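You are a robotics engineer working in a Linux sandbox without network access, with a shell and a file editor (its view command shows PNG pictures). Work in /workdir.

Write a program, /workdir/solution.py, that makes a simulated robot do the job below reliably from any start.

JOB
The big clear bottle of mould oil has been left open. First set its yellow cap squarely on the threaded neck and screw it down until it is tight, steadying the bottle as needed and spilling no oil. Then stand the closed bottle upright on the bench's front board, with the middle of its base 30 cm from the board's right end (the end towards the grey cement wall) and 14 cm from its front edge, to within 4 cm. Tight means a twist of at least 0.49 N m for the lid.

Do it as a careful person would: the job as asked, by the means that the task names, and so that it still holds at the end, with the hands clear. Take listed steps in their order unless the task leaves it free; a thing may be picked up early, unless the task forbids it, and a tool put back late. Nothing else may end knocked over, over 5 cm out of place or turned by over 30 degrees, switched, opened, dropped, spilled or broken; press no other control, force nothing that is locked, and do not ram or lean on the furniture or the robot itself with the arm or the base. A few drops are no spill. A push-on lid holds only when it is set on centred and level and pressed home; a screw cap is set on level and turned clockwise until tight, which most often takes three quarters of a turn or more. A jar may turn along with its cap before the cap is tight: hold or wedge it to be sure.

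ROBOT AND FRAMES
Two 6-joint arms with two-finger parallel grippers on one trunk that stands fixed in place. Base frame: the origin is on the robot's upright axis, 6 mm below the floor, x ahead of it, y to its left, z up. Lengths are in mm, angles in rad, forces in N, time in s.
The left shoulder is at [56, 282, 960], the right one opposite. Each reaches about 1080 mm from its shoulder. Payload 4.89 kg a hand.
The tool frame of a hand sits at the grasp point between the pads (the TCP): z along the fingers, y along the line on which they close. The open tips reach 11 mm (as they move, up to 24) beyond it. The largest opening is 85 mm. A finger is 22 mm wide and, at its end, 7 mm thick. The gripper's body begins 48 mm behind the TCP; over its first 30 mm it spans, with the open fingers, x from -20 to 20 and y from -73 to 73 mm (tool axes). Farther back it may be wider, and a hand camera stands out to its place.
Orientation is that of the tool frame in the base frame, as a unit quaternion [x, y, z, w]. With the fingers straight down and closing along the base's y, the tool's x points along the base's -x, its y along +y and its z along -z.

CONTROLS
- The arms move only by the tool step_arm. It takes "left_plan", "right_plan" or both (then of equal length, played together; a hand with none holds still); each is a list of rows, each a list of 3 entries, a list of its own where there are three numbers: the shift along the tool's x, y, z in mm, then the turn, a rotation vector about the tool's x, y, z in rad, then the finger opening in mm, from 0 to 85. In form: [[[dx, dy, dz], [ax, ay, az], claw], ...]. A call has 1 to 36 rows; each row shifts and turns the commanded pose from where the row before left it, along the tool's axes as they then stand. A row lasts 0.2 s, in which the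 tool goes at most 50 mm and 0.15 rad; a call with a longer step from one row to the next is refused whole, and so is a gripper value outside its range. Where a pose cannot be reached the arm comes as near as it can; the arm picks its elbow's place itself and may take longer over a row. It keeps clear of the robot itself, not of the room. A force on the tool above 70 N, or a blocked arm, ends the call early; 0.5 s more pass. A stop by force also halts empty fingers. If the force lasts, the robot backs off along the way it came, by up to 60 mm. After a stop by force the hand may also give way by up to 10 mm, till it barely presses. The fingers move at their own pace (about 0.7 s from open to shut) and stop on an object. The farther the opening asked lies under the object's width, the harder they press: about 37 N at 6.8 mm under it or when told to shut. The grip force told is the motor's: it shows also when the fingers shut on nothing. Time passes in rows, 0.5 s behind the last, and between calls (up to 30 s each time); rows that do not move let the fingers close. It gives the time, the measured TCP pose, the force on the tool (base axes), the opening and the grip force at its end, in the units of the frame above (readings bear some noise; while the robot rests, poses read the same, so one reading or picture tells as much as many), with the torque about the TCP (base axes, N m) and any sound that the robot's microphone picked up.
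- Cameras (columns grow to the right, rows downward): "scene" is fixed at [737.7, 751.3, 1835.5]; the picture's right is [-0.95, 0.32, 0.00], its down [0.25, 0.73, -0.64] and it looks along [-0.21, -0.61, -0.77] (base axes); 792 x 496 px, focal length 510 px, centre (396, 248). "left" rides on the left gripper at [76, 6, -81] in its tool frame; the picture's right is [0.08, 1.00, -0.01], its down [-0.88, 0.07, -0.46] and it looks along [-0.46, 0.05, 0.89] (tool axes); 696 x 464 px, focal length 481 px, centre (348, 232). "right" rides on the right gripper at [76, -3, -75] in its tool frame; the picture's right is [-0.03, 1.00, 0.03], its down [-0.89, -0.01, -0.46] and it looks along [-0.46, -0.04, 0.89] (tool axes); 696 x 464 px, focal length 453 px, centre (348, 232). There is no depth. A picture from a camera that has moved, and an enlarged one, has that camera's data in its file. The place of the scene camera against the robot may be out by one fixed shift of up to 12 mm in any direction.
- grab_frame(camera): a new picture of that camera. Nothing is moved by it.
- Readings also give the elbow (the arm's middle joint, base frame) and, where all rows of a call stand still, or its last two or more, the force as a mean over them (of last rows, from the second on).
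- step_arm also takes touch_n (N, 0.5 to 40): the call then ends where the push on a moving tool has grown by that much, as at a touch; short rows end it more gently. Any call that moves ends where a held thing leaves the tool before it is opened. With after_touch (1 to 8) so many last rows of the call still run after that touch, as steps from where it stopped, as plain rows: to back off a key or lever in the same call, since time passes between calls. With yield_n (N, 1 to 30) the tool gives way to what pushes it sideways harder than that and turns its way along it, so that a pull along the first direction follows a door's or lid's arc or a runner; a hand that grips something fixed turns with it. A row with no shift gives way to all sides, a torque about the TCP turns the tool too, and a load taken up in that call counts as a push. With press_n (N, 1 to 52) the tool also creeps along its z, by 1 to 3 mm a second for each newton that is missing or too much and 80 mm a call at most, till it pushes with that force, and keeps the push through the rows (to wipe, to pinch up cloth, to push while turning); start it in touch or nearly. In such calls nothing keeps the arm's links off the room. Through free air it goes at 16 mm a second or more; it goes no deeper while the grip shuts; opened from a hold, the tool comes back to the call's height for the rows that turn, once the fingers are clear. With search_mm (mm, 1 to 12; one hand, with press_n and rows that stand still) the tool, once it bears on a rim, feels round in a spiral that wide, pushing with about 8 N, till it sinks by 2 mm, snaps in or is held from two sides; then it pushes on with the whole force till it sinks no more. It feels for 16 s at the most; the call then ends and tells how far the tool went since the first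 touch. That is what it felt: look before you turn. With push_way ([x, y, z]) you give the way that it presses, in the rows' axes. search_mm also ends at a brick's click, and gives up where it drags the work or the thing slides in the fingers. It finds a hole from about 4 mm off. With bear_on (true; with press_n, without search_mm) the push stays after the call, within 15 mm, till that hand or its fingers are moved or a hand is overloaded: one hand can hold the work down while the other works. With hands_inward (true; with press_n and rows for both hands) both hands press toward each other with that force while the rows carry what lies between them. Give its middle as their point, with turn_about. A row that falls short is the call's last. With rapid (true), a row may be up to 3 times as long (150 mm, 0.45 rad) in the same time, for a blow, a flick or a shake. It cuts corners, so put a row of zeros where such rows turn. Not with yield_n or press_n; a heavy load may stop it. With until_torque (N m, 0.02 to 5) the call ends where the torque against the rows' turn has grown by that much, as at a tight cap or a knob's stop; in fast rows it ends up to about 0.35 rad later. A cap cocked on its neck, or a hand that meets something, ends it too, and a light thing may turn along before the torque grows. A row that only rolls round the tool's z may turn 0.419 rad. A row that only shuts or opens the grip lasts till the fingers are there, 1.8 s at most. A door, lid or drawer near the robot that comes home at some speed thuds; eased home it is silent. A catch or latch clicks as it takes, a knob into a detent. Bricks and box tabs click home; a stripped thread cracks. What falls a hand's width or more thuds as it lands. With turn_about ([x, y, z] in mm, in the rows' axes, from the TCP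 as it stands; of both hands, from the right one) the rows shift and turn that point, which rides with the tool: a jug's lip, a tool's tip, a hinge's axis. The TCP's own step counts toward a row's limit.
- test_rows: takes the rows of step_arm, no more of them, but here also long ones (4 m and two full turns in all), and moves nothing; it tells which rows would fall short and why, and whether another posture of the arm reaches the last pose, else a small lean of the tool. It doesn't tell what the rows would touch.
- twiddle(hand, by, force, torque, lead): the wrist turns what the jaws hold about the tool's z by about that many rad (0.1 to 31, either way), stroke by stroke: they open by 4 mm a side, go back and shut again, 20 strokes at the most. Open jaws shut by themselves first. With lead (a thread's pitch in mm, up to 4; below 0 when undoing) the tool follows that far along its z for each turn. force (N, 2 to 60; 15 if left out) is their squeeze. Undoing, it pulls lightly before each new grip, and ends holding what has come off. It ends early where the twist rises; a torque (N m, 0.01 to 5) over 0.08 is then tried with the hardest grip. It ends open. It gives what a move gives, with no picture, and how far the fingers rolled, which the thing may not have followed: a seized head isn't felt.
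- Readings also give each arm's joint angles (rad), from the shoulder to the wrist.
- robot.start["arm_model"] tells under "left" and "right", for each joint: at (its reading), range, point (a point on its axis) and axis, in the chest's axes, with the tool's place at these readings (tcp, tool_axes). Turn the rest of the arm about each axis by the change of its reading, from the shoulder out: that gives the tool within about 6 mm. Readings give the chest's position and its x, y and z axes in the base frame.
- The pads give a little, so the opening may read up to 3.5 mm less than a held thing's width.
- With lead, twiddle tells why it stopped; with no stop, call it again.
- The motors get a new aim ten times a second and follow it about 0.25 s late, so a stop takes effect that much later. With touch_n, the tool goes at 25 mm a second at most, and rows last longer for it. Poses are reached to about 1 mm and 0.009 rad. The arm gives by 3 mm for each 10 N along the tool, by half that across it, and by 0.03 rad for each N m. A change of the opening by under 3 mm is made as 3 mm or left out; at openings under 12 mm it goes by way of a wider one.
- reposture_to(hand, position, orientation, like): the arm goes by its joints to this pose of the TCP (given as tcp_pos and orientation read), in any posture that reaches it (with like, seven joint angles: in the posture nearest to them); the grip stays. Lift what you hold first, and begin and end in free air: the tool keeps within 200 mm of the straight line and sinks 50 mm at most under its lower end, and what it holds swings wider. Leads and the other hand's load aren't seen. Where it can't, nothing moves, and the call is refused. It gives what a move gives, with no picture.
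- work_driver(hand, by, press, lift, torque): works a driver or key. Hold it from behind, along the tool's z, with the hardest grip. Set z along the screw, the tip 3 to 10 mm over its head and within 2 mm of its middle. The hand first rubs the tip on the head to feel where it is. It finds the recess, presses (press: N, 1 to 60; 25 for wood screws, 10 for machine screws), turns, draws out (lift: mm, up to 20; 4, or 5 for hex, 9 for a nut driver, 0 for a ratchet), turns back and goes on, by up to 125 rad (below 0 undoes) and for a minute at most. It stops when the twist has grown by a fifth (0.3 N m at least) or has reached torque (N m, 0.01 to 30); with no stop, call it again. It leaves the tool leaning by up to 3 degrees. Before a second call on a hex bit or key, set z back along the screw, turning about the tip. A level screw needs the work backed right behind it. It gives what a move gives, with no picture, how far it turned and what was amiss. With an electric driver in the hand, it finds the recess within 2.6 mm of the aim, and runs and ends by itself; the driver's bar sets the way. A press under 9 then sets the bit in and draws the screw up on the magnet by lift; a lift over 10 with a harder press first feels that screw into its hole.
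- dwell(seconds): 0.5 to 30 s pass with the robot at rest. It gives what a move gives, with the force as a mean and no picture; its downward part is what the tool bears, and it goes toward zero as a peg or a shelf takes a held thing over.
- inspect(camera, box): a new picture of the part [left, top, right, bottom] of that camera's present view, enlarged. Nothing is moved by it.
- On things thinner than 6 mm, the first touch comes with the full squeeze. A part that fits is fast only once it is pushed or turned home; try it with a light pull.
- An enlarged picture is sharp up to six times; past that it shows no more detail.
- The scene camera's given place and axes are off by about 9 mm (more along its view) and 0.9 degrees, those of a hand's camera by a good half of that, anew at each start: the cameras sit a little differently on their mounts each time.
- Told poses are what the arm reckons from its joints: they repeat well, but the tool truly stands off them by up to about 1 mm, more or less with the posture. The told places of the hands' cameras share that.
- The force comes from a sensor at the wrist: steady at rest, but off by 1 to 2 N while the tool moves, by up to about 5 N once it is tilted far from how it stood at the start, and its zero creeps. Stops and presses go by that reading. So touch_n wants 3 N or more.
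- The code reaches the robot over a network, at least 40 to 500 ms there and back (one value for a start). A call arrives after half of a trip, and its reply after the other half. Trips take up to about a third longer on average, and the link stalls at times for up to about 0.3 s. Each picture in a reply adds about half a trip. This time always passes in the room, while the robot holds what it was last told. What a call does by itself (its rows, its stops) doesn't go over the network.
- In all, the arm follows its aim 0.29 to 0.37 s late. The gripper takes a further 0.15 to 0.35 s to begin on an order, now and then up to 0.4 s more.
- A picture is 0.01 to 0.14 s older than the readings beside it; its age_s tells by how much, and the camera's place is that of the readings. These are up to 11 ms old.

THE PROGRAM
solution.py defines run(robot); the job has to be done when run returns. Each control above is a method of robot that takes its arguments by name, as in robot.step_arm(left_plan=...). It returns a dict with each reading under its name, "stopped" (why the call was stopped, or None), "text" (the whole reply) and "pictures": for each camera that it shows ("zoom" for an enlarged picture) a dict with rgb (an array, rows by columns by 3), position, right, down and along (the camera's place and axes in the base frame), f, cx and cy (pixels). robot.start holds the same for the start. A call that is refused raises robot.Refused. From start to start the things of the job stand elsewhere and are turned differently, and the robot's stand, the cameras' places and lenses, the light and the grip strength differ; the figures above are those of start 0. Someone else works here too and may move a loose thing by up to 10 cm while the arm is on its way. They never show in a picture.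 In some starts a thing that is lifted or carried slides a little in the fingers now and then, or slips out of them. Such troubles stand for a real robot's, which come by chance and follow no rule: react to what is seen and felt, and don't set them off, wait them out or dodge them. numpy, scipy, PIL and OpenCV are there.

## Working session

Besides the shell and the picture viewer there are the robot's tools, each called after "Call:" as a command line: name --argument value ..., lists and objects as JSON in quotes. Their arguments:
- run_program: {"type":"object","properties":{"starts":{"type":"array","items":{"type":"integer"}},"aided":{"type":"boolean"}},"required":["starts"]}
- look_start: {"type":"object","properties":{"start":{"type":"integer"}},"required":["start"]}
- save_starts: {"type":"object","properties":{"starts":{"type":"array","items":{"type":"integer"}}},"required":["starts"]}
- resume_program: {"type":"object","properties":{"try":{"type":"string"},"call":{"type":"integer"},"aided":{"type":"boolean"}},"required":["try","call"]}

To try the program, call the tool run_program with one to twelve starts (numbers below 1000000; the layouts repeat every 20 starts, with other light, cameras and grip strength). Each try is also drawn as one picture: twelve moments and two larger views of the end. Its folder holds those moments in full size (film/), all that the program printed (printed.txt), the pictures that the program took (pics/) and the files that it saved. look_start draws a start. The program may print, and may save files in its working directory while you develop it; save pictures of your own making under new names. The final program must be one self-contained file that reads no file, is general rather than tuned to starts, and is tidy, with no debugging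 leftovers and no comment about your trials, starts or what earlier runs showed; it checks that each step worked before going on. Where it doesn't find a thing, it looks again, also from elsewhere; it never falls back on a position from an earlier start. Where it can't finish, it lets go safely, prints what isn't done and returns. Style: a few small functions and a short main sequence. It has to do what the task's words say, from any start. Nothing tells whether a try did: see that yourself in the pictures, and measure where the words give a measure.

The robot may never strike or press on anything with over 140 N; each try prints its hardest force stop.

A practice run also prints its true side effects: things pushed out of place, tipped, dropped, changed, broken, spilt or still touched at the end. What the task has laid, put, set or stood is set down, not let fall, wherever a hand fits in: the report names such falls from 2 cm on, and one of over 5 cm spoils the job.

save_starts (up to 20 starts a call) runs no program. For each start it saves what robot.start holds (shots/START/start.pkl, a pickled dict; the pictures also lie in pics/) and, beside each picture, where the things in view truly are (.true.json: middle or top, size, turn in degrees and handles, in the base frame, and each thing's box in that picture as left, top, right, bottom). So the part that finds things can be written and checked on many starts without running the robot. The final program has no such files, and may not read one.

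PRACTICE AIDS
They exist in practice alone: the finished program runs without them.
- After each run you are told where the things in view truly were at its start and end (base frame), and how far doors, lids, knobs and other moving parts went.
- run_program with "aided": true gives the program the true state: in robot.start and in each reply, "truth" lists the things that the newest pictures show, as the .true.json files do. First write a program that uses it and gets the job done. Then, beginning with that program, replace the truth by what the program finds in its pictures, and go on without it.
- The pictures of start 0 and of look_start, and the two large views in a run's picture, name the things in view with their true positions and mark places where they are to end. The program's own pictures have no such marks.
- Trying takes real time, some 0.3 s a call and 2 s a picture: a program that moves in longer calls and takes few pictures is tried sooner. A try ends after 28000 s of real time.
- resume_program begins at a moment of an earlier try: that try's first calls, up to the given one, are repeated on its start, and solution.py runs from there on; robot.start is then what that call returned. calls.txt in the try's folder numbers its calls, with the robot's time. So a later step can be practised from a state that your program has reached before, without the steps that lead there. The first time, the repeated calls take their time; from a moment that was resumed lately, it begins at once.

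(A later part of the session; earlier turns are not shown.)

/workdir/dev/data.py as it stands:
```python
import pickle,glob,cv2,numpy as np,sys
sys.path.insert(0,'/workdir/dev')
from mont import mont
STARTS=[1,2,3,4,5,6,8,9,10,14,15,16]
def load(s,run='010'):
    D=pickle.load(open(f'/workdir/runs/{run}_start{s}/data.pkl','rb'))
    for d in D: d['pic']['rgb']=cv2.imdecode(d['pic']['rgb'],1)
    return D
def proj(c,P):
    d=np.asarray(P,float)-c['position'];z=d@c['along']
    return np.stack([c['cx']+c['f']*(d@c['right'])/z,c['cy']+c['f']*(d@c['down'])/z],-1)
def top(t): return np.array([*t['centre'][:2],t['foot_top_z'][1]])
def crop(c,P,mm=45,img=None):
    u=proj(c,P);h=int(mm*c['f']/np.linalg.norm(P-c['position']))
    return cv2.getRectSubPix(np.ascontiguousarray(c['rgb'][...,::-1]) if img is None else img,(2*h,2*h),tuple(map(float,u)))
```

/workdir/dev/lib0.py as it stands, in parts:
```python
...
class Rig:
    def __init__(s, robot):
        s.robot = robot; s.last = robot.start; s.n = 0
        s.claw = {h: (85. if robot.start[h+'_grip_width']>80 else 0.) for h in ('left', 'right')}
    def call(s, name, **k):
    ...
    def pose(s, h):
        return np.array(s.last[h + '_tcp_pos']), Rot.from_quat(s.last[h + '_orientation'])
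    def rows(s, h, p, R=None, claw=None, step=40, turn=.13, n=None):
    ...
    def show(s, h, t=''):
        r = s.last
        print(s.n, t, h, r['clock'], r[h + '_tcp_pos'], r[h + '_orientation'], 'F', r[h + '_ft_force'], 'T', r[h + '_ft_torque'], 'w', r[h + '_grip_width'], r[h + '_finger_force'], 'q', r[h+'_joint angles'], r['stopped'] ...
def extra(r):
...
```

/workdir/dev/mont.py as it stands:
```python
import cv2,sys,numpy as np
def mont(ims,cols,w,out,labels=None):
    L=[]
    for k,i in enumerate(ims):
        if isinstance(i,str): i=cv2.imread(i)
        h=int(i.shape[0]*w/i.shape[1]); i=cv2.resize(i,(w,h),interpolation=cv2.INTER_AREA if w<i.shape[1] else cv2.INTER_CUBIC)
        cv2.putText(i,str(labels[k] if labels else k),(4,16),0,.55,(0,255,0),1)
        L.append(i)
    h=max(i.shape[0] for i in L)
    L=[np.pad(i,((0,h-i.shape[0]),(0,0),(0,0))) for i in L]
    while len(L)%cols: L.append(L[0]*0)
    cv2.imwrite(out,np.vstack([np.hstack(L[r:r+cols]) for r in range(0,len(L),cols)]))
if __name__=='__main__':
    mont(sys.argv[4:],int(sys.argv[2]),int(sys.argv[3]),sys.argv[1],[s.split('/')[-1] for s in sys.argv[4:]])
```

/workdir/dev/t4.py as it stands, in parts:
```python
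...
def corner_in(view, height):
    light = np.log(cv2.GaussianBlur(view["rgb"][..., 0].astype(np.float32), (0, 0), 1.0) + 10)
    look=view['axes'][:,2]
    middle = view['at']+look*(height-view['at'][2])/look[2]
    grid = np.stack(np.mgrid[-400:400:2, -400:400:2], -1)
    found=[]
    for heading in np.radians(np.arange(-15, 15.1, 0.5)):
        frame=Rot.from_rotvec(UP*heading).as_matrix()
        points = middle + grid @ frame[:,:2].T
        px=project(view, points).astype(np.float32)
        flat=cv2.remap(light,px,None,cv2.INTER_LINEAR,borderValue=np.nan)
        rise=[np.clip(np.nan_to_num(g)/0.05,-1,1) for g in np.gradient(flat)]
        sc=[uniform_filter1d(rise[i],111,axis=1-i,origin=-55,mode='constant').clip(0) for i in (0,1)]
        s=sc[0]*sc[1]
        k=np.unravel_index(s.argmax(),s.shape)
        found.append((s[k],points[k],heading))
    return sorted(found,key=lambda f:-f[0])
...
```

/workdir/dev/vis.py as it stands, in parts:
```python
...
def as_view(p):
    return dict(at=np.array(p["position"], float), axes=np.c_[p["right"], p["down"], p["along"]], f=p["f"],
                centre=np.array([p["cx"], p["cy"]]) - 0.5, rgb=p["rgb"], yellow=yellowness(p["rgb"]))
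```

```bash
cd /workdir/dev && cat > core.py <<'EOF'
"""Screw the yellow cap tight on the oil bottle, then stand the bottle at its place on the front board.

The left hand fits the cap and brings the bottle to where both hands reach it. There the right hand
steadies it for the final twist, and then takes it to its place. Units are mm, rad, N and N m.
"""
from dataclasses import dataclass, field, replace

import cv2
import numpy as np
from numpy.linalg import norm
from scipy.ndimage import gaussian_filter1d, map_coordinates, uniform_filter1d
from scipy.optimize import least_squares
from scipy.spatial.transform import Rotation

FROM_END, FROM_FRONT = 300.0, 140.0
TIGHT = 0.8            # twist to reach, with a margin over the 0.49 N m asked for
OPEN, LOOSE, SHUT = 85.0, 54.0, 0.0
TIPS = 20.4            # how far the loosely opened fingers reach beyond the TCP
RADIUS = 19.8          # rough radius of the cap and of the yellow ring on the neck

# Proportions, in radii. The clear bottle is found by its ring, which a closed cap joins in one cylinder.
SPAN = {"ring": (-0.01, 0.01), "cap": (-0.49, 0.49), "closed": (-0.01, 1.2)}
RING_TO_MOUTH, RING_TO_BASE = 1.02, 14.0

UP, STILL = np.array([0.0, 0.0, 1.0]), (np.zeros(3), np.zeros(3))
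WAYS = np.array([[np.cos(angle), np.sin(angle)] for angle in np.radians(np.arange(0, 360, 2))])


class Trouble(Exception):
    """A step could not be completed."""


def unit(vectors):
    return vectors / norm(vectors, axis=-1, keepdims=True)


def across(axis):
    return np.linalg.svd([axis])[2][1:]


def at_height(point, z):
    return np.array([point[0], point[1], z], float)


def apart(a, b):
    return norm(a[:2] - b[:2])


def down(yaw=0.0):
    """Fingers straight down; at yaw 0 the camera is on the robot's side."""
    return Rotation.from_rotvec(UP * yaw) * Rotation.from_quat([0, 1, 0, 0])


# ---------------------------------------------------------------- seeing

@dataclass
class View:
    """A hand camera's picture; `mount` corrects the camera's told place and axes, in the tool frame."""
    picture: dict
    yellow: np.ndarray
    tool: Rotation
    mount: np.ndarray

    def __post_init__(self):
        told = self.picture
        self.rgb, self.f, self.centre = told["rgb"], told["f"], np.array([told["cx"], told["cy"]]) - 0.5
        self.place = told["position"] + self.tool.apply(self.mount[:3])
        tilt = Rotation.from_rotvec(self.tool.apply(self.mount[3:]) / 600)
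        self.axes = tilt.as_matrix() @ np.c_[told["right"], told["down"], told["along"]]

    def project(self, points):
        local = (points - self.place) @ self.axes
        return self.f * local[..., :2] / local[..., 2:] + self.centre

    def rays(self, pixels):
        return unit((pixels - self.centre) / self.f @ self.axes[:, :2].T + self.axes[:, 2])

    def shows(self, pixels):
        return ((pixels > 4) & (pixels < np.array(self.yellow.shape[::-1]) - 5)).all(-1)


@dataclass
class Thing:
    """A yellow cylinder of one of the kinds in SPAN, with the edge pixels that it was last seen by."""
    kind: str
    pos: np.ndarray
    radius: float = RADIUS
    axis: np.ndarray = field(default_factory=UP.copy)
    view: View = None
    pixels: np.ndarray = None
    score: float = 0.0

    def rims(self):
        rim, (low, high) = WAYS[::2] @ across(self.axis), SPAN[self.kind]
        return self.pos + self.radius * np.r_[rim + low * self.axis, 0.98 * rim + high * self.axis]

    def misfit(self):
        """How far each edge pixel lies outside the silhouette."""
        return (self.pixels @ WAYS.T - (self.view.project(self.rims()) @ WAYS.T).max(0)).max(1)


def sample(image, pixels):
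    return map_coordinates(image, [pixels[..., 1], pixels[..., 0]], order=1, mode="nearest")


def outline_of(pixels):
    """Evenly spaced points on the convex hull of the pixels, and the outward normals there."""
    hull = cv2.convexHull(pixels.astype(np.float32))[:, 0]
    hull = np.r_[hull, hull[:1]]
    run_up = np.r_[0, np.cumsum(norm(np.diff(hull, axis=0), axis=1))]
    spaced = np.linspace(0, run_up[-1], 120, endpoint=False)
    points = np.c_[np.interp(spaced, run_up, hull[:, 0]), np.interp(spaced, run_up, hull[:, 1])]
    return points, unit(np.roll(points, -2, 0) - np.roll(points, 2, 0))[:, ::-1] * [1, -1]


def contrast(view, kind, points, normals):
    """How much yellower most of an outline is inside than outside; a ring also has to be hollow."""
    seen = view.shows(points)
    if seen.mean() < 0.5:
        return 0.0
    step = normals * max(np.ptp(points, axis=0).mean() * 0.03, 1.5)
    inner, outer, core = (sample(view.yellow, at) for at in
                          (points - step, points + 2 * step, (points + points.mean(0)) / 2))
    gain = inner - np.maximum(outer, core) if kind == "ring" else np.minimum(inner, core) - outer
    return np.percentile(gain[seen], 25)


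def edge_pixels(view, points, normals, reach):
    """The sharpest colour edge near where the yellow ends, along each normal."""
    steps = np.arange(-reach, reach, 0.25)
    lines = points[:, None] + normals[:, None] * steps[:, None]
    slopes = [gaussian_filter1d(sample(plane.astype(np.float32), lines), 2.5, order=1, mode="nearest")
              for plane in (view.yellow, *cv2.split(view.rgb))]
    near = np.exp(-(steps - steps[slopes[0].argmin(1), None]) ** 2 / 8)
    found = lines[np.arange(len(lines)), (near * np.square(slopes[1:]).sum(0)).argmax(1)]
    return found[view.shows(found) & view.shows(points)]


def fitted(thing, shifts=3, tilts=0):
    """Shift the thing along the first `shifts` base axes, and tilt it if asked, to match its pixels."""
    def moved(x):
        axis = unit(thing.axis + x[shifts:] @ across(thing.axis)[:tilts] / 30)
        return replace(thing, pos=thing.pos + x[:shifts] @ np.eye(3)[:shifts], axis=axis)

    return moved(least_squares(lambda x: moved(x).misfit(), np.zeros(shifts + tilts), x_scale=5.0,
                               loss="cauchy", f_scale=0.7, max_nfev=25).x)


def refined(view, thing, tilts=0):
    """Snap a rough guess to the picture's edges, and score the match."""
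    for share in (0.08, 0.02, 0.0):
        points, normals = outline_of(view.project(thing.rims()))
        pixels = edge_pixels(view, points, normals, 3 + share * min(np.ptp(points, axis=0).mean(), 300))
        if len(pixels) < 40:
            return replace(thing, score=0.0)
        thing = fitted(replace(thing, view=view, pixels=pixels), tilts=tilts)
    stands_out = contrast(view, thing.kind, *outline_of(view.project(thing.rims())))
    return replace(thing, score=(np.abs(thing.misfit()) < 1.2).mean() * np.tanh(stands_out / 0.07))


def guesses(view, kind, radius):
    """Rough places, judged by size, of the yellow patches that look most like that kind of thing."""
    size, operation, levels = ((25, cv2.MORPH_TOPHAT, np.geomspace(0.04, 0.3, 8)) if kind == "ring"
                               else (11, cv2.MORPH_OPEN, np.geomspace(0.1, 0.7, 12)))
    image = cv2.morphologyEx(view.yellow, operation, cv2.getStructuringElement(cv2.MORPH_ELLIPSE, (size, size)))
    outlines = []
    for level in levels:
        for contour in cv2.findContours(np.uint8(image > level), cv2.RETR_LIST, cv2.CHAIN_APPROX_NONE)[0]:
            narrow, wide = sorted(cv2.minAreaRect(contour)[1])
            if narrow > 14 and wide < min(2.3 * narrow, 300):
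                outlines.append(outline_of(contour[:, 0]))
    for points, normals in sorted(outlines, key=lambda outline: -contrast(view, kind, *outline))[:5]:
        if contrast(view, kind, points, normals) > 0.01:
            rays = view.rays(points)
            way = unit(rays.mean(0))
            pos = view.place + way * radius * 1.1 / norm(rays - way, axis=1).mean()
            yield fitted(Thing(kind, pos, radius, view=view, pixels=points[view.shows(points)]))


def best_of(things):
    things = list(things) #D
    note("cands", [(t.kind, t.pos.round(1), round(t.score, 2)) for t in sorted(things, key=lambda t: -t.score)[:1]]) #D
    return max((thing for thing in things if thing.score > 0.45), key=lambda thing: thing.score, default=None)


def spot(view, kind, radius=RADIUS, height=None):
    """The best match for that kind of thing, at about the given height, or None."""
    things = (refined(view, guess) for guess in guesses(view, kind, radius))
    return best_of(thing for thing in things
                   if height is None or abs(thing.pos[2] - height) < 10 + 0.15 * (view.place[2] - height))


def board_corner(view, height):
    """The board's front right corner and its axes: where two long bright edges meet at a right angle."""
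    light = np.log(cv2.GaussianBlur(view.rgb[..., 0].astype(np.float32), (0, 0), 1.0) + 10)
    middle = view.place + view.axes[:, 2] * (height - view.place[2]) / view.axes[2, 2]
    grid = np.stack(np.mgrid[-400:400:2, -400:400:2], -1)
    found, least = None, 0.75
    for heading in np.radians(np.arange(-20, 20, 0.5)):
        axes = Rotation.from_rotvec(UP * heading).as_matrix().T[:2]
        points = middle + grid @ axes
        plan = cv2.remap(light, view.project(points).astype(np.float32), None, cv2.INTER_LINEAR, borderValue=np.nan)
        front, end = (uniform_filter1d(np.tanh(np.nan_to_num(rise) / 0.05), 111, 1 - way, mode="constant", origin=-55)
                      for way, rise in enumerate(np.gradient(plan)))
        score = front.clip(0) * end.clip(0)
        if score.max() > least:
            found, least = (points.reshape(-1, 3)[score.argmax()], axes), score.max()
    note("corner", found, least) #D
    return found


# ---------------------------------------------------------------- moving

class Arm:
    """One arm with its gripper and hand camera. Both arms share the newest `readings`."""

    def __init__(self, robot, side, readings):
        self.robot, self.side, self.readings = robot, side, readings
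        self.claw, self.aim, self.mount, self.surveys = OPEN, down(), np.zeros(6), []

    def read(self, name):
        return np.array(self.readings[f"{self.side}_{name}"], float)

    @property
    def pos(self):
        return self.read("tcp_pos")

    @property
    def rot(self):
        return Rotation.from_quat(self.read("orientation"))

    @property
    def roll(self):
        """The wrist's angle; it falls as the hand turns clockwise."""
        return self.read("joint angles")[-1]

    @property
    def holding(self):
        return self.claw == SHUT and self.read("grip_width") > 15

    def step(self, rows, **options):
        """Play (shift, turn) rows; returns why the arm stopped early, if it did."""
        for first in range(0, len(rows), 36):
            plan = [[shift.tolist(), turn.tolist(), self.claw] for shift, turn in rows[first:first + 36]]
            self.readings.update(self.robot.step_arm(**{f"{self.side}_plan": plan}, **options))
            if self.readings["stopped"]:
                break
        return self.readings["stopped"]

    def go(self, pos, rot=None, pace=40.0, **options):
        """Move straight to a pose at up to `pace` mm a row, easing fast moves in and out, then settle."""
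        self.aim = self.aim if rot is None else rot
        start, shift, turn = self.rot, pos - self.pos, (self.rot.inv() * self.aim).as_rotvec()
        eased = pace > 5
        count = int(max(norm(shift) / pace, norm(turn) / 0.14) * (1.5 if eased else 1)) + 1
        shares = np.linspace(0, 1, count + 1)
        shares = shares ** 2 * (3 - 2 * shares) if eased else shares
        rows = [((start * Rotation.from_rotvec(turn * a)).inv().apply(shift * (b - a)), turn * (b - a))
                for a, b in zip(shares, shares[1:])]
        return self.step(rows + [STILL] * 3, **options)

    def travel(self, pos, rot=None):
        """Go through free air, crossing over at the higher end's level."""
        level = max(self.pos[2], pos[2])
        for point, turn in ((at_height(self.pos, level), None), (at_height(pos, level), rot), (pos, None)):
            if turn is not None or norm(point - self.pos) > 3:
                if self.go(np.array(point, float), turn) and self.claw != SHUT:
                    raise Trouble(f"the {self.side} arm was stopped on its way")

    def turn(self, angle, pace, **options):
        """Turn clockwise about the vertical at `pace` rad a row."""
        count = int(abs(angle) / pace) + 1
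        stopped = self.step([(np.zeros(3), self.rot.inv().apply(-UP * angle / count))] * count + [STILL] * 3, **options)
        self.aim = self.rot
        return stopped

    def grip(self, claw):
        self.claw = claw
        self.step([STILL] * 3)
        return self.holding

    def look(self):
        picture = self.robot.grab_frame(camera=self.side)["pictures"][self.side]
        _, green, blue = cv2.split(cv2.GaussianBlur(picture["rgb"].astype(np.float32), (0, 0), 1.0))
        return View(picture, (green - blue) / (green + blue + 12), self.rot, self.mount)

    def calibrate(self, sights):
        """Fit the camera's mount and a thing to several sights of it; None if they disagree."""
        surveys = self.surveys + [[replace(s, pixels=s.pixels[np.abs(s.misfit()) < 1.5]) for s in sights]]

        def unpack(x):
            mount = np.insert(x[:5], 2, self.mount[2])
            return mount, [replace(sight, view=replace(sight.view, mount=mount), pos=shape[:3], radius=shape[3])
                           for group, shape in zip(surveys, x[5:].reshape(-1, 4)) for sight in group]

        guess = np.concatenate([np.delete(self.mount, 2)] + [[*group[-1].pos, group[-1].radius] for group in surveys])
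        mount, things = unpack(least_squares(
            lambda x: np.concatenate([0.3 * x[:5]] + [thing.misfit() for thing in unpack(x)[1]]), guess, max_nfev=30).x)
        note("calib", mount.round(1), things[-1].pos.round(1), round(things[-1].radius, 2), np.round([np.abs(t.misfit()).mean() for t in things], 2)) #D
        if max(np.abs(thing.misfit()).mean() for thing in things) > 1.5 or np.abs(mount).max() > 25:
            return None
        self.mount, self.surveys = mount, surveys
        return things[-1]


# ---------------------------------------------------------------- finding things

def search(arm, kind, vantages, radius=RADIUS, height=None):
    """Look from one place after another until the thing shows."""
    for vantage in vantages:
        arm.travel(vantage, down())
        thing = spot(arm.look(), kind, radius, height)
        if thing:
            return thing
    raise Trouble(f"the {'cap' if kind == 'cap' else 'bottle'} was not found")


def find_again(arm, thing):
    """Bring the hand above a thing seen before, following it if it has been moved."""
    offsets = [(0, 0, 100), (-40, 0, 220), (-90, 110, 260), (-90, -110, 260)]
    for _ in range(4):
        seen = search(arm, thing.kind, thing.pos + offsets, thing.radius, thing.pos[2])
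        thing = fitted(replace(seen, pos=at_height(seen.pos, thing.pos[2])), shifts=2)
        note("again", thing.kind, thing.pos.round(1), seen.pos.round(1)) #D
        if norm(thing.pos + offsets[0] - arm.pos) < 25:
            return thing
    raise Trouble(f"the {arm.side} hand cannot get above the {'cap' if thing.kind == 'cap' else 'bottle'}")


def survey(arm, thing, stations):
    """Measure a thing from several (height, yaw) stations, which also calibrates the hand's camera."""
    for _ in range(4):
        sights = []
        for rise, yaw in stations:
            arm.travel(thing.pos + rise * UP, down(yaw))
            sight = spot(arm.look(), thing.kind, thing.radius, thing.pos[2])
            if not sight or apart(sight.pos, thing.pos) > 40:
                break
            sights.append(sight)
            thing = sights[0]
        measured = len(sights) == len(stations) and arm.calibrate(sights)
        if measured:
            return measured
        around = [(-40, 0, 250), (-90, 110, 280), (-90, -110, 280)]
        thing = search(arm, thing.kind, thing.pos + around, thing.radius, thing.pos[2])
    raise Trouble("the pictures do not agree on where things are")


def find_bottle(arm):
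    level = max(arm.pos[2], 1350)
    vantages = [(x, y, level) for x, y in ((580, 500), (480, 650), (660, 650), (660, 300), (480, 300), (560, 50))]
    return survey(arm, search(arm, "ring", vantages), [(190, 0), (90, 1.5), (90, -1.5), (120, 0)])


def find_goal(arm, board_height):
    """Where the bottle's base is to stand."""
    for x, y in ((490, -540), (400, -500), (580, -580), (480, -380)):
        arm.travel((x, y, board_height + 450), down())
        found = board_corner(arm.look(), board_height)
        if found:
            corner, axes = found
            return corner + [FROM_FRONT, FROM_END] @ axes
    raise Trouble("the board's right front corner was not found")


# ---------------------------------------------------------------- the cap

def board_height(bottle):
    return bottle.pos[2] - RING_TO_BASE * bottle.radius


def pick_cap(arm, bottle):
    """Grip the cap as deeply as the board allows; returns it, or None if that failed."""
    vantages = [(x, y, bottle.pos[2] + 130) for y in (80, 330, -150, 580) for x in (560, 680, 440)]
    cap = search(arm, "cap", vantages, bottle.radius, board_height(bottle) + 10)
    cap = survey(arm, cap, [(140, 0), (50, 1.5), (50, -1.5), (50, 0)])
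    arm.claw = LOOSE
    arm.go(cap.pos + 25 * UP, pace=5, touch_n=4)
    arm.go(cap.pos - 10 * UP, pace=1.5, touch_n=4)
    error = arm.pos[2] - TIPS - (cap.pos[2] + SPAN["cap"][0] * cap.radius)
    note("touch error", error) #D
    arm.go(at_height(cap.pos, arm.pos[2] + 3))
    sight = refined(arm.look(), cap)
    note("at grasp", sight.pos - cap.pos, sight.score) #D
    if sight.score < 0.45 or apart(sight.pos, cap.pos) > 4 or not arm.calibrate_with(sight) or not arm.grip(SHUT):
        return None
    return cap
EOF
echo ok
```

```text
ok
```

```bash
cd /workdir/dev && python3 - <<'EOF'
s=open('core.py').read()
s=s[:s.index('    def calibrate(self, sights):')]
s=s.replace('@dataclass\nclass Thing:','@dataclass(eq=False)\nclass Thing:')
s=s.replace('''RADIUS = 19.8 ''','''HOVER, HOLD = 120.0, 27.0    # TCP above the ring, to look at the bottle's top and to grip it
RADIUS = 19.8 ''')
s+='''    def calibrate(self, thing, sights, height=None):
        """Fit the camera's mount and all surveyed things to their sights; False if the sights disagree.

        Looking straight down cannot tell the camera's own height: that needs a thing's known `height`.
        """
        surveys = dict(self.surveys)
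        surveys[thing] = surveys.pop(thing, []) + [replace(s, pixels=s.pixels[np.abs(s.misfit()) < 1.5]) for s in sights]

        def unpack(x):
            return [[replace(sight, view=replace(sight.view, mount=x[:6]), pos=shape[:3], radius=shape[3])
                     for sight in group] for group, shape in zip(surveys.values(), x[6:].reshape(-1, 4))]

        def misfit(x):
            level = x[2] - self.mount[2] if height is None else x[-2] - height
            return np.concatenate([0.3 * x[:6], [10 * level]] + [s.misfit() for group in unpack(x) for s in group])

        guess = np.concatenate([self.mount] + [[*group[0].pos, group[0].radius] for group in surveys.values()])
        best = least_squares(misfit, guess, max_nfev=30).x
        note("calib", best[:6].round(1), best[-4:].round(1), np.round([np.abs(s.misfit()).mean() for g in unpack(best) for s in g], 2)) #D
        if max(np.abs(sight.misfit()).mean() for sight in unpack(best)[-1]) > 1.5 or np.abs(best[:6]).max() > 30:
            return False
        thing.pos, self.mount = surveys[thing][0].pos, best[:6]
        for (known, before), after in zip(surveys.items(), unpack(best)):
            known.pos, known.radius = known.pos + after[0].pos - before[0].pos, after[0].radius
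            self.surveys[known] = after
        return True


# ---------------------------------------------------------------- finding things

def search(arm, kind, vantages, radius=RADIUS, height=None):
    """Look from one place after another until the thing shows."""
    for vantage in vantages:
        arm.travel(vantage, down())
        thing = spot(arm.look(), kind, radius, height)
        if thing:
            return thing
    raise Trouble(f"the {'cap' if kind == 'cap' else 'bottle'} was not found")


def find_again(arm, thing):
    """Hover above a thing seen before and update its place, following it if it has been moved."""
    offsets = [(0, 0, HOVER), (-40, 0, 230), (-90, 110, 260), (-90, -110, 260)]
    for _ in range(4):
        seen = search(arm, thing.kind, thing.pos + offsets, thing.radius, thing.pos[2])
        thing.pos, thing.view = fitted(replace(seen, pos=at_height(seen.pos, thing.pos[2])), shifts=2).pos, seen.view
        note("again", thing.kind, thing.pos.round(1), seen.pos.round(1)) #D
        if norm(thing.pos + offsets[0] - arm.pos) < 25:
            return
    raise Trouble(f"the {arm.side} hand cannot get above the {'cap' if thing.kind == 'cap' else 'bottle'}")


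def survey(arm, thing, stations, height=None):
    """Measure a thing from several (rise, yaw) stations above it, which also calibrates the hand's camera."""
    for _ in range(4):
        sights = []
        for rise, yaw in stations:
            arm.travel(thing.pos + rise * UP, down(yaw))
            sight = spot(arm.look(), thing.kind, thing.radius, thing.pos[2])
            if not sight or apart(sight.pos, thing.pos) > 40:
                break
            sights.append(sight)
            thing.pos = sights[0].pos
        if len(sights) == len(stations) and arm.calibrate(thing, sights, height):
            return
        find_again(arm, thing)
    raise Trouble("the pictures do not agree on where things are")


def find_bottle(arm):
    level = max(arm.pos[2], 1350)
    places = (580, 500), (480, 650), (660, 650), (660, 300), (480, 300), (560, 50)
    bottle = search(arm, "ring", [at_height(place, level) for place in places])
    survey(arm, bottle, [(190, 0), (85, 1.5), (85, -1.5), (HOVER, 0)])
    return bottle


def board_height(bottle):
    return bottle.pos[2] - RING_TO_BASE * bottle.radius


def find_goal(arm, bottle):
    """Where the bottle's base is to stand."""
    for place in (490, -540), (400, -500), (580, -580), (480, -380):
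        arm.travel(at_height(place, board_height(bottle) + 450), down())
        found = board_corner(arm.look(), board_height(bottle))
        if found:
            corner, axes = found
            note("goal", corner + [FROM_FRONT, FROM_END] @ axes) #D
            return corner + [FROM_FRONT, FROM_END] @ axes
    raise Trouble("the board's right front corner was not found")


# ---------------------------------------------------------------- the cap

def pick_cap(arm, bottle):
    """Grip the cap as deeply as the board allows; returns it, or None if that failed."""
    vantages = [(x, y, bottle.pos[2] + HOVER) for y in (80, 330, -150, 580) for x in (560, 680, 440)]
    cap = search(arm, "cap", np.array(vantages), bottle.radius, board_height(bottle) + 10)
    survey(arm, cap, [(140, 0), (55, 1.5), (55, -1.5), (55, 0)])
    arm.grip(LOOSE)
    arm.go(cap.pos - 10 * UP, pace=1.5, touch_n=4)
    felt = arm.pos[2] - TIPS + SPAN["cap"][1] * cap.radius
    arm.go(at_height(cap.pos, arm.pos[2] + 3))
    sight = best_of([refined(arm.look(), cap)])
    if sight and apart(sight.pos, cap.pos) < 4 and arm.calibrate(cap, [sight], felt) and arm.grip(SHUT):
        return cap
    return None


def bring_cap(arm, bottle):
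    """Carry the cap above the bottle, staying as low as the wrist's clearance from the bottle allows."""
    way, distance = unit(at_height(arm.pos - bottle.pos, 0)), apart(arm.pos, bottle.pos)
    low, high = arm.pos[2], bottle.pos[2] + HOVER
    for gap, z in (distance, low + 25), (300, low + 25), (300, low + 110), (170, low + 110), (170, high), (0, high):
        if arm.holding:
            arm.go(at_height(bottle.pos + way * min(gap, distance), z), pace=20)
    return arm.holding


def cap_in_hand(arm, view, cap):
    """The held cap as the view shows it, also when it has slid in the fingers."""
    starts = [replace(cap, pos=arm.pos - depth * UP) for depth in (13, 19, 25, 31)]
    leaning = best_of(refined(view, start, tilts=2) for start in starts)
    note("lean", leaning and (np.degrees(leaning.axis[:2]).round(1), (leaning.pos - arm.pos).round(1))) #D
    if leaning and norm(leaning.axis[:2]) < 0.05:
        return refined(view, replace(leaning, axis=UP))
    return leaning


def seat_cap(arm, bottle, cap):
    """Lower the cap with a light touch until it slips over the neck instead of meeting the rim."""
    for nudge in [(0, 0), (0, 0), *WAYS[::45] * 0.8, *WAYS[22::45] * 1.4]:
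        find_again(arm, bottle)
        held = arm.holding and cap_in_hand(arm, bottle.view, cap)
        if not held:
            return False
        lip = arm.rot.inv().apply(held.pos + SPAN["cap"][0] * held.radius * held.axis - arm.pos)
        level = Rotation.from_rotvec(np.cross(held.axis, UP)) * down()
        mouth = bottle.pos + [*nudge, RING_TO_MOUTH * bottle.radius]
        for gap, pace in (12, 5), (3, 2), (-18, 1):
            if arm.go(mouth + gap * UP - level.apply(lip), level, pace, touch_n=3):
                break
            note("hover", (arm.pos + arm.rot.apply(lip) - mouth).round(1)) #D
        note("SEAT", np.round(nudge, 1), "lip", lip.round(1), "at", (arm.pos + arm.rot.apply(lip) - mouth).round(1)) #D
        if arm.holding and arm.pos[2] + arm.rot.apply(lip)[2] < mouth[2] - 7:
            arm.turn(arm.roll + 2.9, 0.15, press_n=8, until_torque=0.3, turn_about=lip.tolist())
            return True
        arm.go(arm.pos + 10 * UP, pace=2)
    return False


def grip_top(arm, bottle):
    """With the open hand above or around the bottle's top, grip it."""
    upright = down(np.arctan2(*-arm.rot.apply([1, 0, 0])[1::-1]))
    return not arm.go(bottle.pos + HOLD * UP, upright, pace=5, touch_n=5) and arm.grip(SHUT)


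def run_down(arm, bottle):
    """Turn the seated cap on until it is snug; the free bottle then turns along."""
    for _ in range(2):
        arm.go(arm.pos + 2 * UP)
        arm.grip(LOOSE)
        arm.turn(arm.roll - 2.8, 0.14)
        if grip_top(arm, bottle) and arm.turn(5.7, 0.18, press_n=8, until_torque=0.3):
            break
    arm.go(arm.pos + 2 * UP)
    arm.grip(OPEN)


def close_bottle(arm, bottle):
    for _ in range(5):
        cap = pick_cap(arm, bottle)
        if cap and bring_cap(arm, bottle) and seat_cap(arm, bottle, cap):
            run_down(arm, bottle)
            bottle.kind = "closed"
            return
        note("RETRY CAP") #D
        let_go(arm)
    raise Trouble("the cap could not be set on the neck")


# ---------------------------------------------------------------- the bottle

def let_go(arm):
    """Lower what the hand holds until it rests, then open."""
    if arm.holding:
        arm.go(arm.pos - 60 * UP, pace=1, touch_n=4)
    arm.grip(OPEN)


def haul(arm, target):
    """Lift the gripped bottle just clear of the board and move it on for as long as its weight is felt."""
    unloaded, start = arm.read("ft_force")[2], arm.pos + 16 * UP
    for point in np.linspace(start, at_height(target, start[2]), int(apart(start, target) / 70) + 2):
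        stopped = arm.go(point, pace=12)
        note("load", unloaded - arm.read("ft_force")[2]) #D
        if stopped or unloaded - arm.read("ft_force")[2] < 1.5:
            break


def carry(arm, bottle, target):
    """Stand the bottle at the target, with a fresh grip whenever it has slid."""
    for _ in range(8):
        find_again(arm, bottle)
        if apart(bottle.pos, target) < 10:
            return
        unloaded = arm.read("ft_force")[2]
        if grip_top(arm, bottle):
            haul(arm, target, unloaded)
        let_go(arm)
    raise Trouble("the bottle could not be carried")


def twist_tight(arm):
    """Turn the gripped cap, at last in small steps, until it resists with the full twist."""
    for _ in range(40):
        twist = arm.read("ft_torque")[2]
        if twist > TIGHT or arm.roll < -2.7:
            break
        if twist < 0.25:
            arm.turn(0.3, 0.02, until_torque=0.25)
        else:
            arm.turn(0.035, 0.02)
    note("TWIST", arm.read("ft_torque")[2]) #D
    return arm.read("ft_torque")[2] > TIGHT


def tighten(turner, holder, bottle):
    """Twist the cap tight while the other hand holds the bottle's shoulder."""
    sideways = Rotation.from_euler("yz", [-70, 45], degrees=True) * down()
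    way = sideways.apply(UP)
    for _ in range(4):
        find_again(turner, bottle)
        turner.go(turner.pos, down(-0.6))
        if not grip_top(turner, bottle):
            continue
        shoulder = bottle.pos - 15 * UP - 6 * way
        holder.travel(shoulder - 130 * way, sideways)
        steady = not holder.go(shoulder, pace=5, touch_n=8) and holder.grip(SHUT)
        tight = steady and twist_tight(turner)
        holder.grip(OPEN)
        holder.go(shoulder - 130 * way)
        let_go(turner)
        if tight:
            return
    raise Trouble("the cap did not get tight")


def park(arm):
    arm.travel(np.array([430, 430 if arm.side == "left" else -430, 1280]), down())


def run(robot):
    robot = Spy(robot) #D
    readings = dict(robot.start)
    left, right = Arm(robot, "left", readings), Arm(robot, "right", readings)
    undone = "the cap is not tight and the bottle is not at its place"
    try:
        park(right)
        bottle = find_bottle(left)
        goal = find_goal(right, bottle)
        close_bottle(left, bottle)
        between = goal + (bottle.pos - goal) * (50 - goal[1]) / (bottle.pos[1] - goal[1])
        carry(left, bottle, between)
        tighten(left, right, bottle)
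        undone = "the bottle is not at its place"
        park(left)
        find_again(right, bottle)
        survey(right, bottle, [(190, 0), (90, 1.5), (90, -1.5), (HOVER, 0)], bottle.pos[2])
        carry(right, bottle, find_goal(right, bottle))
        print("The cap is tight and the bottle stands at its place.")
    except (Trouble, robot.Refused) as trouble:
        print(f"Not done: {undone}, because {trouble}.")
        for arm in right, left:
            let_go(arm)
'''
s=s.replace('''def haul(arm, target):''','def haul(arm, target, unloaded):').replace('''unloaded, start = arm.read("ft_force")[2], arm.pos + 16 * UP''','start = arm.pos + 16 * UP')
open('core.py','w').write(s)
open('spy.py','w').write('''

np.set_printoptions(precision=2, suppress=True, linewidth=250)
def note(*a):
    with open("log.txt", "a") as f: print("   #", *a, file=f)
class Spy:
    def __init__(s, robot):
        s.r = robot; s.start = robot.start; s.Refused = robot.Refused; s.n = 0
    def __getattr__(s, name):
        def call(**k):
            r = getattr(s.r, name)(**k); s.n += 1
            o = f"{s.n} {name[:5]}"
            for h in ("left", "right"):
                if h + "_plan" in k or k.get("hand") == h:
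                    R = Rotation.from_quat(r[h + "_orientation"]); p = k.get(h + "_plan", [[0, 0, 0]])
                    o += f" {h[0]} t{r['clock']} n{len(p)} {r[h+'_tcp_pos']} z{R.apply(UP)[:2].round(2)} q{r[h+'_joint angles'][-1]:.2f} F{r[h+'_ft_force']} T{r[h+'_ft_torque'][2]} w{r[h+'_grip_width']}/{r[h+'_finger_force']}"
            o += " " + " ".join(f"{a[:5]}={b}" for a, b in k.items() if not a.endswith("plan") and a != "turn_about")
            o += " " + " | ".join(l[:110] for l in r["text"].split("\\n") if any(w in l for w in ("stopped", "heard", "reach")))
            if name == "grab_frame":
                o += " ".join(f"{t['name'][:3]} {t.get('centre', t.get('top'))} y{t['yaw']} t{t.get('tilt')} {t.get('foot_top_z', t['size'])}" for t in r.get("truth", []))
            with open("log.txt", "a") as f: print(o.replace(".0,", ",").replace(", ", ","), file=f)
            return r
        return call
''')
open('build.py','w').write('''import sys
s=open('/workdir/dev/core.py').read()
if 'debug' in sys.argv: s+=open('/workdir/dev/spy.py').read()
else: s=''.join(l for l in s.splitlines(True) if not l.rstrip().endswith('#D'))
for a in sys.argv[1:]:
    if a.endswith('.py'): s+='\\n'+open(a).read()
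compile(s,'solution.py','exec')
open('/workdir/solution.py','w').write(s)
''')
EOF
python3 build.py debug && cat > t5.py <<'EOF'
from data import *
import sys,time; sys.path.insert(0,'/workdir')
from solution import *
import solution; solution.note=lambda *a:None
def V(d,m=np.zeros(6)):
    p=d['pic'];_,g,b=cv2.split(cv2.GaussianBlur(p['rgb'].astype(np.float32),(0,0),1.));return View(p,(g-b)/(g+b+12),Rotation.from_quat(d['quat']),m)
print((Rotation.from_euler("yz", [-70, 45], degrees=True) * down()).as_matrix().T)
for s in STARTS:
    D=load(s);o=f'{s}: ';t=time.time();S={}
    for i,k in [(1,'ring'),(2,'ring'),(3,'ring'),(4,'ring'),(6,'ring'),(7,'cap'),(9,'cap'),(10,'cap'),(11,'cap'),(14,'ring'),(19,'closed'),(20,'closed'),(20,'ring'),(3,'cap')]:
        if i<len(D):
            b=spot(V(D[i]),k);S[i]=S.get(i,b);o+=f"{i}{k[:2]}:{b and round(b.score,2)} "
    a=Arm(None,'left',{});ok=a.calibrate(S[1],[S[i] for i in (2,3,4,6)])
    print(o,ok,S[1].pos-top(D[2]['truth']['oil bottle']),bool(board_corner(V(D[0]),800)),round(time.time()-t,1))
EOF
python3 t5.py
```

```text
[[-0.24 -0.24 -0.94]
 [-0.71  0.71 -0.  ]
 [ 0.66  0.66 -0.34]]Traceback (most recent call last):
  File "/workdir/dev/t5.py", line 13, in <module>
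    a=Arm(None,'left',{});ok=a.calibrate(S[1],[S[i] for i in (2,3,4,6)])
                             ~~~~~~~~~~~^^^^^^^^^^^^^^^^^^^^^^^^^^^^^^^^
  File "/workdir/solution.py", line 312, in calibrate
    self.surveys[known] = after
    ~~~~~~~~~~~~^^^^^^^
TypeError: list indices must be integers or slices, not Thing
```

```bash
cd /workdir/dev && sed -i 's/np.zeros(6), \[\]$/np.zeros(6), {}/' core.py && python3 build.py debug && python3 t5.py
```

```text
[[-0.24 -0.24 -0.94]
 [-0.71  0.71 -0.  ]
 [ 0.66  0.66 -0.34]]
1: 1ri:0.93 2ri:0.79 3ri:0.95 4ri:0.88 6ri:0.97 7ca:0.9 9ca:0.95 10ca:0.97 11ca:0.87 14ri:0.81 19cl:0.96 20cl:0.92 20ri:None 3ca:0.93  True [  0.01  -0.57 -21.56] True 4.9
2: 1ri:0.93 2ri:0.95 3ri:0.95 4ri:0.98 6ri:0.99 7ca:0.78 9ca:0.95 10ca:0.93 11ca:0.9 14ri:0.89 19cl:0.96 20cl:0.95 20ri:None 3ca:None  True [ -0.05  -0.35 -19.33] True 3.5
3: 1ri:0.96 2ri:0.93 3ri:0.98 4ri:1.0 6ri:1.0 7ca:0.92 9ca:0.97 10ca:0.95 11ca:0.84 14ri:0.96 19cl:None 20cl:0.88 20ri:0.9 3ca:None  True [ -0.06  -0.43 -11.81] False 4.7
4: 1ri:0.85 2ri:0.78 3ri:0.98 4ri:0.89 6ri:0.89 7ca:0.99 9ca:0.95 10ca:0.93 11ca:0.87 14ri:0.9 3ca:0.93  True [  0.41  -0.22 -24.57] True 4.0
5: 1ri:1.0 2ri:1.0 3ri:1.0 4ri:0.99 6ri:1.0 7ca:0.88 9ca:0.98 10ca:0.96 11ca:0.87 14ri:0.86 19cl:0.98 20cl:0.95 20ri:None 3ca:None  True [ -0.64   0.39 -10.98] False 5.0
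6: 1ri:0.93 2ri:0.97 3ri:0.96 4ri:0.98 6ri:0.98 7ca:0.86 9ca:0.97 10ca:0.97 11ca:0.82 14ri:0.97 19cl:0.91 20cl:None 20ri:0.93 3ca:None  True [  0.09   0.14 -15.06] True 4.6
8: 1ri:0.99 2ri:0.97 3ri:0.99 4ri:0.99 6ri:0.99 7ca:0.81 9ca:0.97 10ca:0.92 11ca:0.82 14ri:0.91 19cl:0.97 20cl:0.95 20ri:None 3ca:0.96  True [ -0.45  -0.09 -19.06] True 4.4
9: 1ri:0.96 2ri:0.99 3ri:0.98 4ri:0.99 6ri:0.98 7ca:0.84 9ca:0.96 10ca:0.97 11ca:0.85 14ri:0.97 19cl:0.96 20cl:0.94 20ri:None 3ca:None  True [ -0.31  -0.26 -19.9 ] True 5.4
10: 1ri:0.82 2ri:0.9 3ri:0.97 4ri:1.0 6ri:1.0 7ca:0.87 9ca:0.96 10ca:0.93 11ca:0.86 14ri:0.97 19cl:0.96 20cl:0.93 20ri:None 3ca:0.94  True [ -0.19   0.1  -19.79] True 4.9
14: 1ri:0.97 2ri:0.92 3ri:0.97 4ri:1.0 6ri:1.0 7ca:1.0 9ca:0.97 10ca:0.94 11ca:0.82 14ri:0.98 19cl:0.97 20cl:0.92 20ri:None 3ca:None  True [ -0.49   0.44 -25.46] False 5.4
15: 1ri:0.96 2ri:0.91 3ri:0.97 4ri:0.97 6ri:0.98 7ca:0.99 9ca:0.95 10ca:0.97 11ca:0.84 14ri:0.95 19cl:0.96 20cl:0.92 20ri:None 3ca:None  True [  0.07   0.45 -29.04] True 4.8
16: 1ri:0.93 2ri:0.92 3ri:0.95 4ri:0.97 6ri:0.96 7ca:0.83 9ca:0.97 10ca:0.96 11ca:0.89 14ri:None 19cl:None 20cl:0.91 20ri:None 3ca:0.94  True [ -0.13   0.73 -16.47] True 5.2
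```

Call:
run_program --starts '[0,3,4,5]' --aided true

```text
start 0: the program ran to its end; ended at 287 s after 107 calls; force stops 0; side effects: none; picture: runs/012_start0/film.png
truly, at the start (base frame, mm): oil bottle middle [658.0, 486.0, 954.0], turned -85.0 degrees; right of the front board top [666.0, -445.0, 806.0], turned -88.0 degrees
truly, at the end (base frame, mm): oil bottle middle [664.0, 50.0, 954.0], turned -136.0 degrees; right of the front board top [666.0, -445.0, 806.0], turned -88.0 degrees
Not done: the cap is not tight and the bottle is not at its place, because the bottle was not found.

start 3: the program ran to its end; ended at 283 s after 109 calls; force stops 0; side effects: none; picture: runs/012_start3/film.png
truly, at the start (base frame, mm): oil bottle middle [689.0, 474.0, 943.0], turned 11.0 degrees; right of the front board top [591.0, -470.0, 790.0], turned -96.0 degrees
truly, at the end (base frame, mm): oil bottle middle [638.0, 49.0, 943.0], turned -4.0 degrees; right of the front board top [591.0, -470.0, 790.0], turned -96.0 degrees; lid middle [638.0, 49.0, 1089.0], turned 179.0 degrees
Not done: the cap is not tight and the bottle is not at its place, because the bottle was not found.

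start 4: the program ran to its end; ended at 689 s after 316 calls; force stops 0; side effects: none; picture: runs/012_start4/film.png
truly, at the start (base frame, mm): oil bottle middle [676.0, 410.0, 921.0], turned 138.0 degrees; right of the front board top [603.0, -424.0, 772.0], turned -93.0 degrees
truly, at the end (base frame, mm): oil bottle middle [660.0, 37.0, 921.0], turned 16.0 degrees; right of the front board top [603.0, -424.0, 772.0], turned -93.0 degrees; lid middle [660.0, 37.0, 1063.0], turned 60.0 degrees; front cornice mould middle [832.0, 202.0, 787.0], turned -93.0 degrees
Not done: the cap is not tight and the bottle is not at its place, because the cap did not get tight.

start 5: the program ran to its end; ended at 272 s after 100 calls; force stops 0; side effects: none; picture: runs/012_start5/film.png
truly, at the start (base frame, mm): oil bottle middle [652.0, 428.0, 937.0], turned -119.0 degrees; right of the front board top [587.0, -511.0, 792.0], turned -96.0 degrees; lid middle [635.0, 41.0, 802.0], turned -99.0 degrees
truly, at the end (base frame, mm): oil bottle middle [622.0, 49.0, 937.0], turned -163.0 degrees; right of the front board top [587.0, -511.0, 792.0], turned -96.0 degrees; lid middle [622.0, 49.0, 1076.0], turned 177.0 degrees
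Not done: the cap is not tight and the bottle is not at its place, because the bottle was not found.
```

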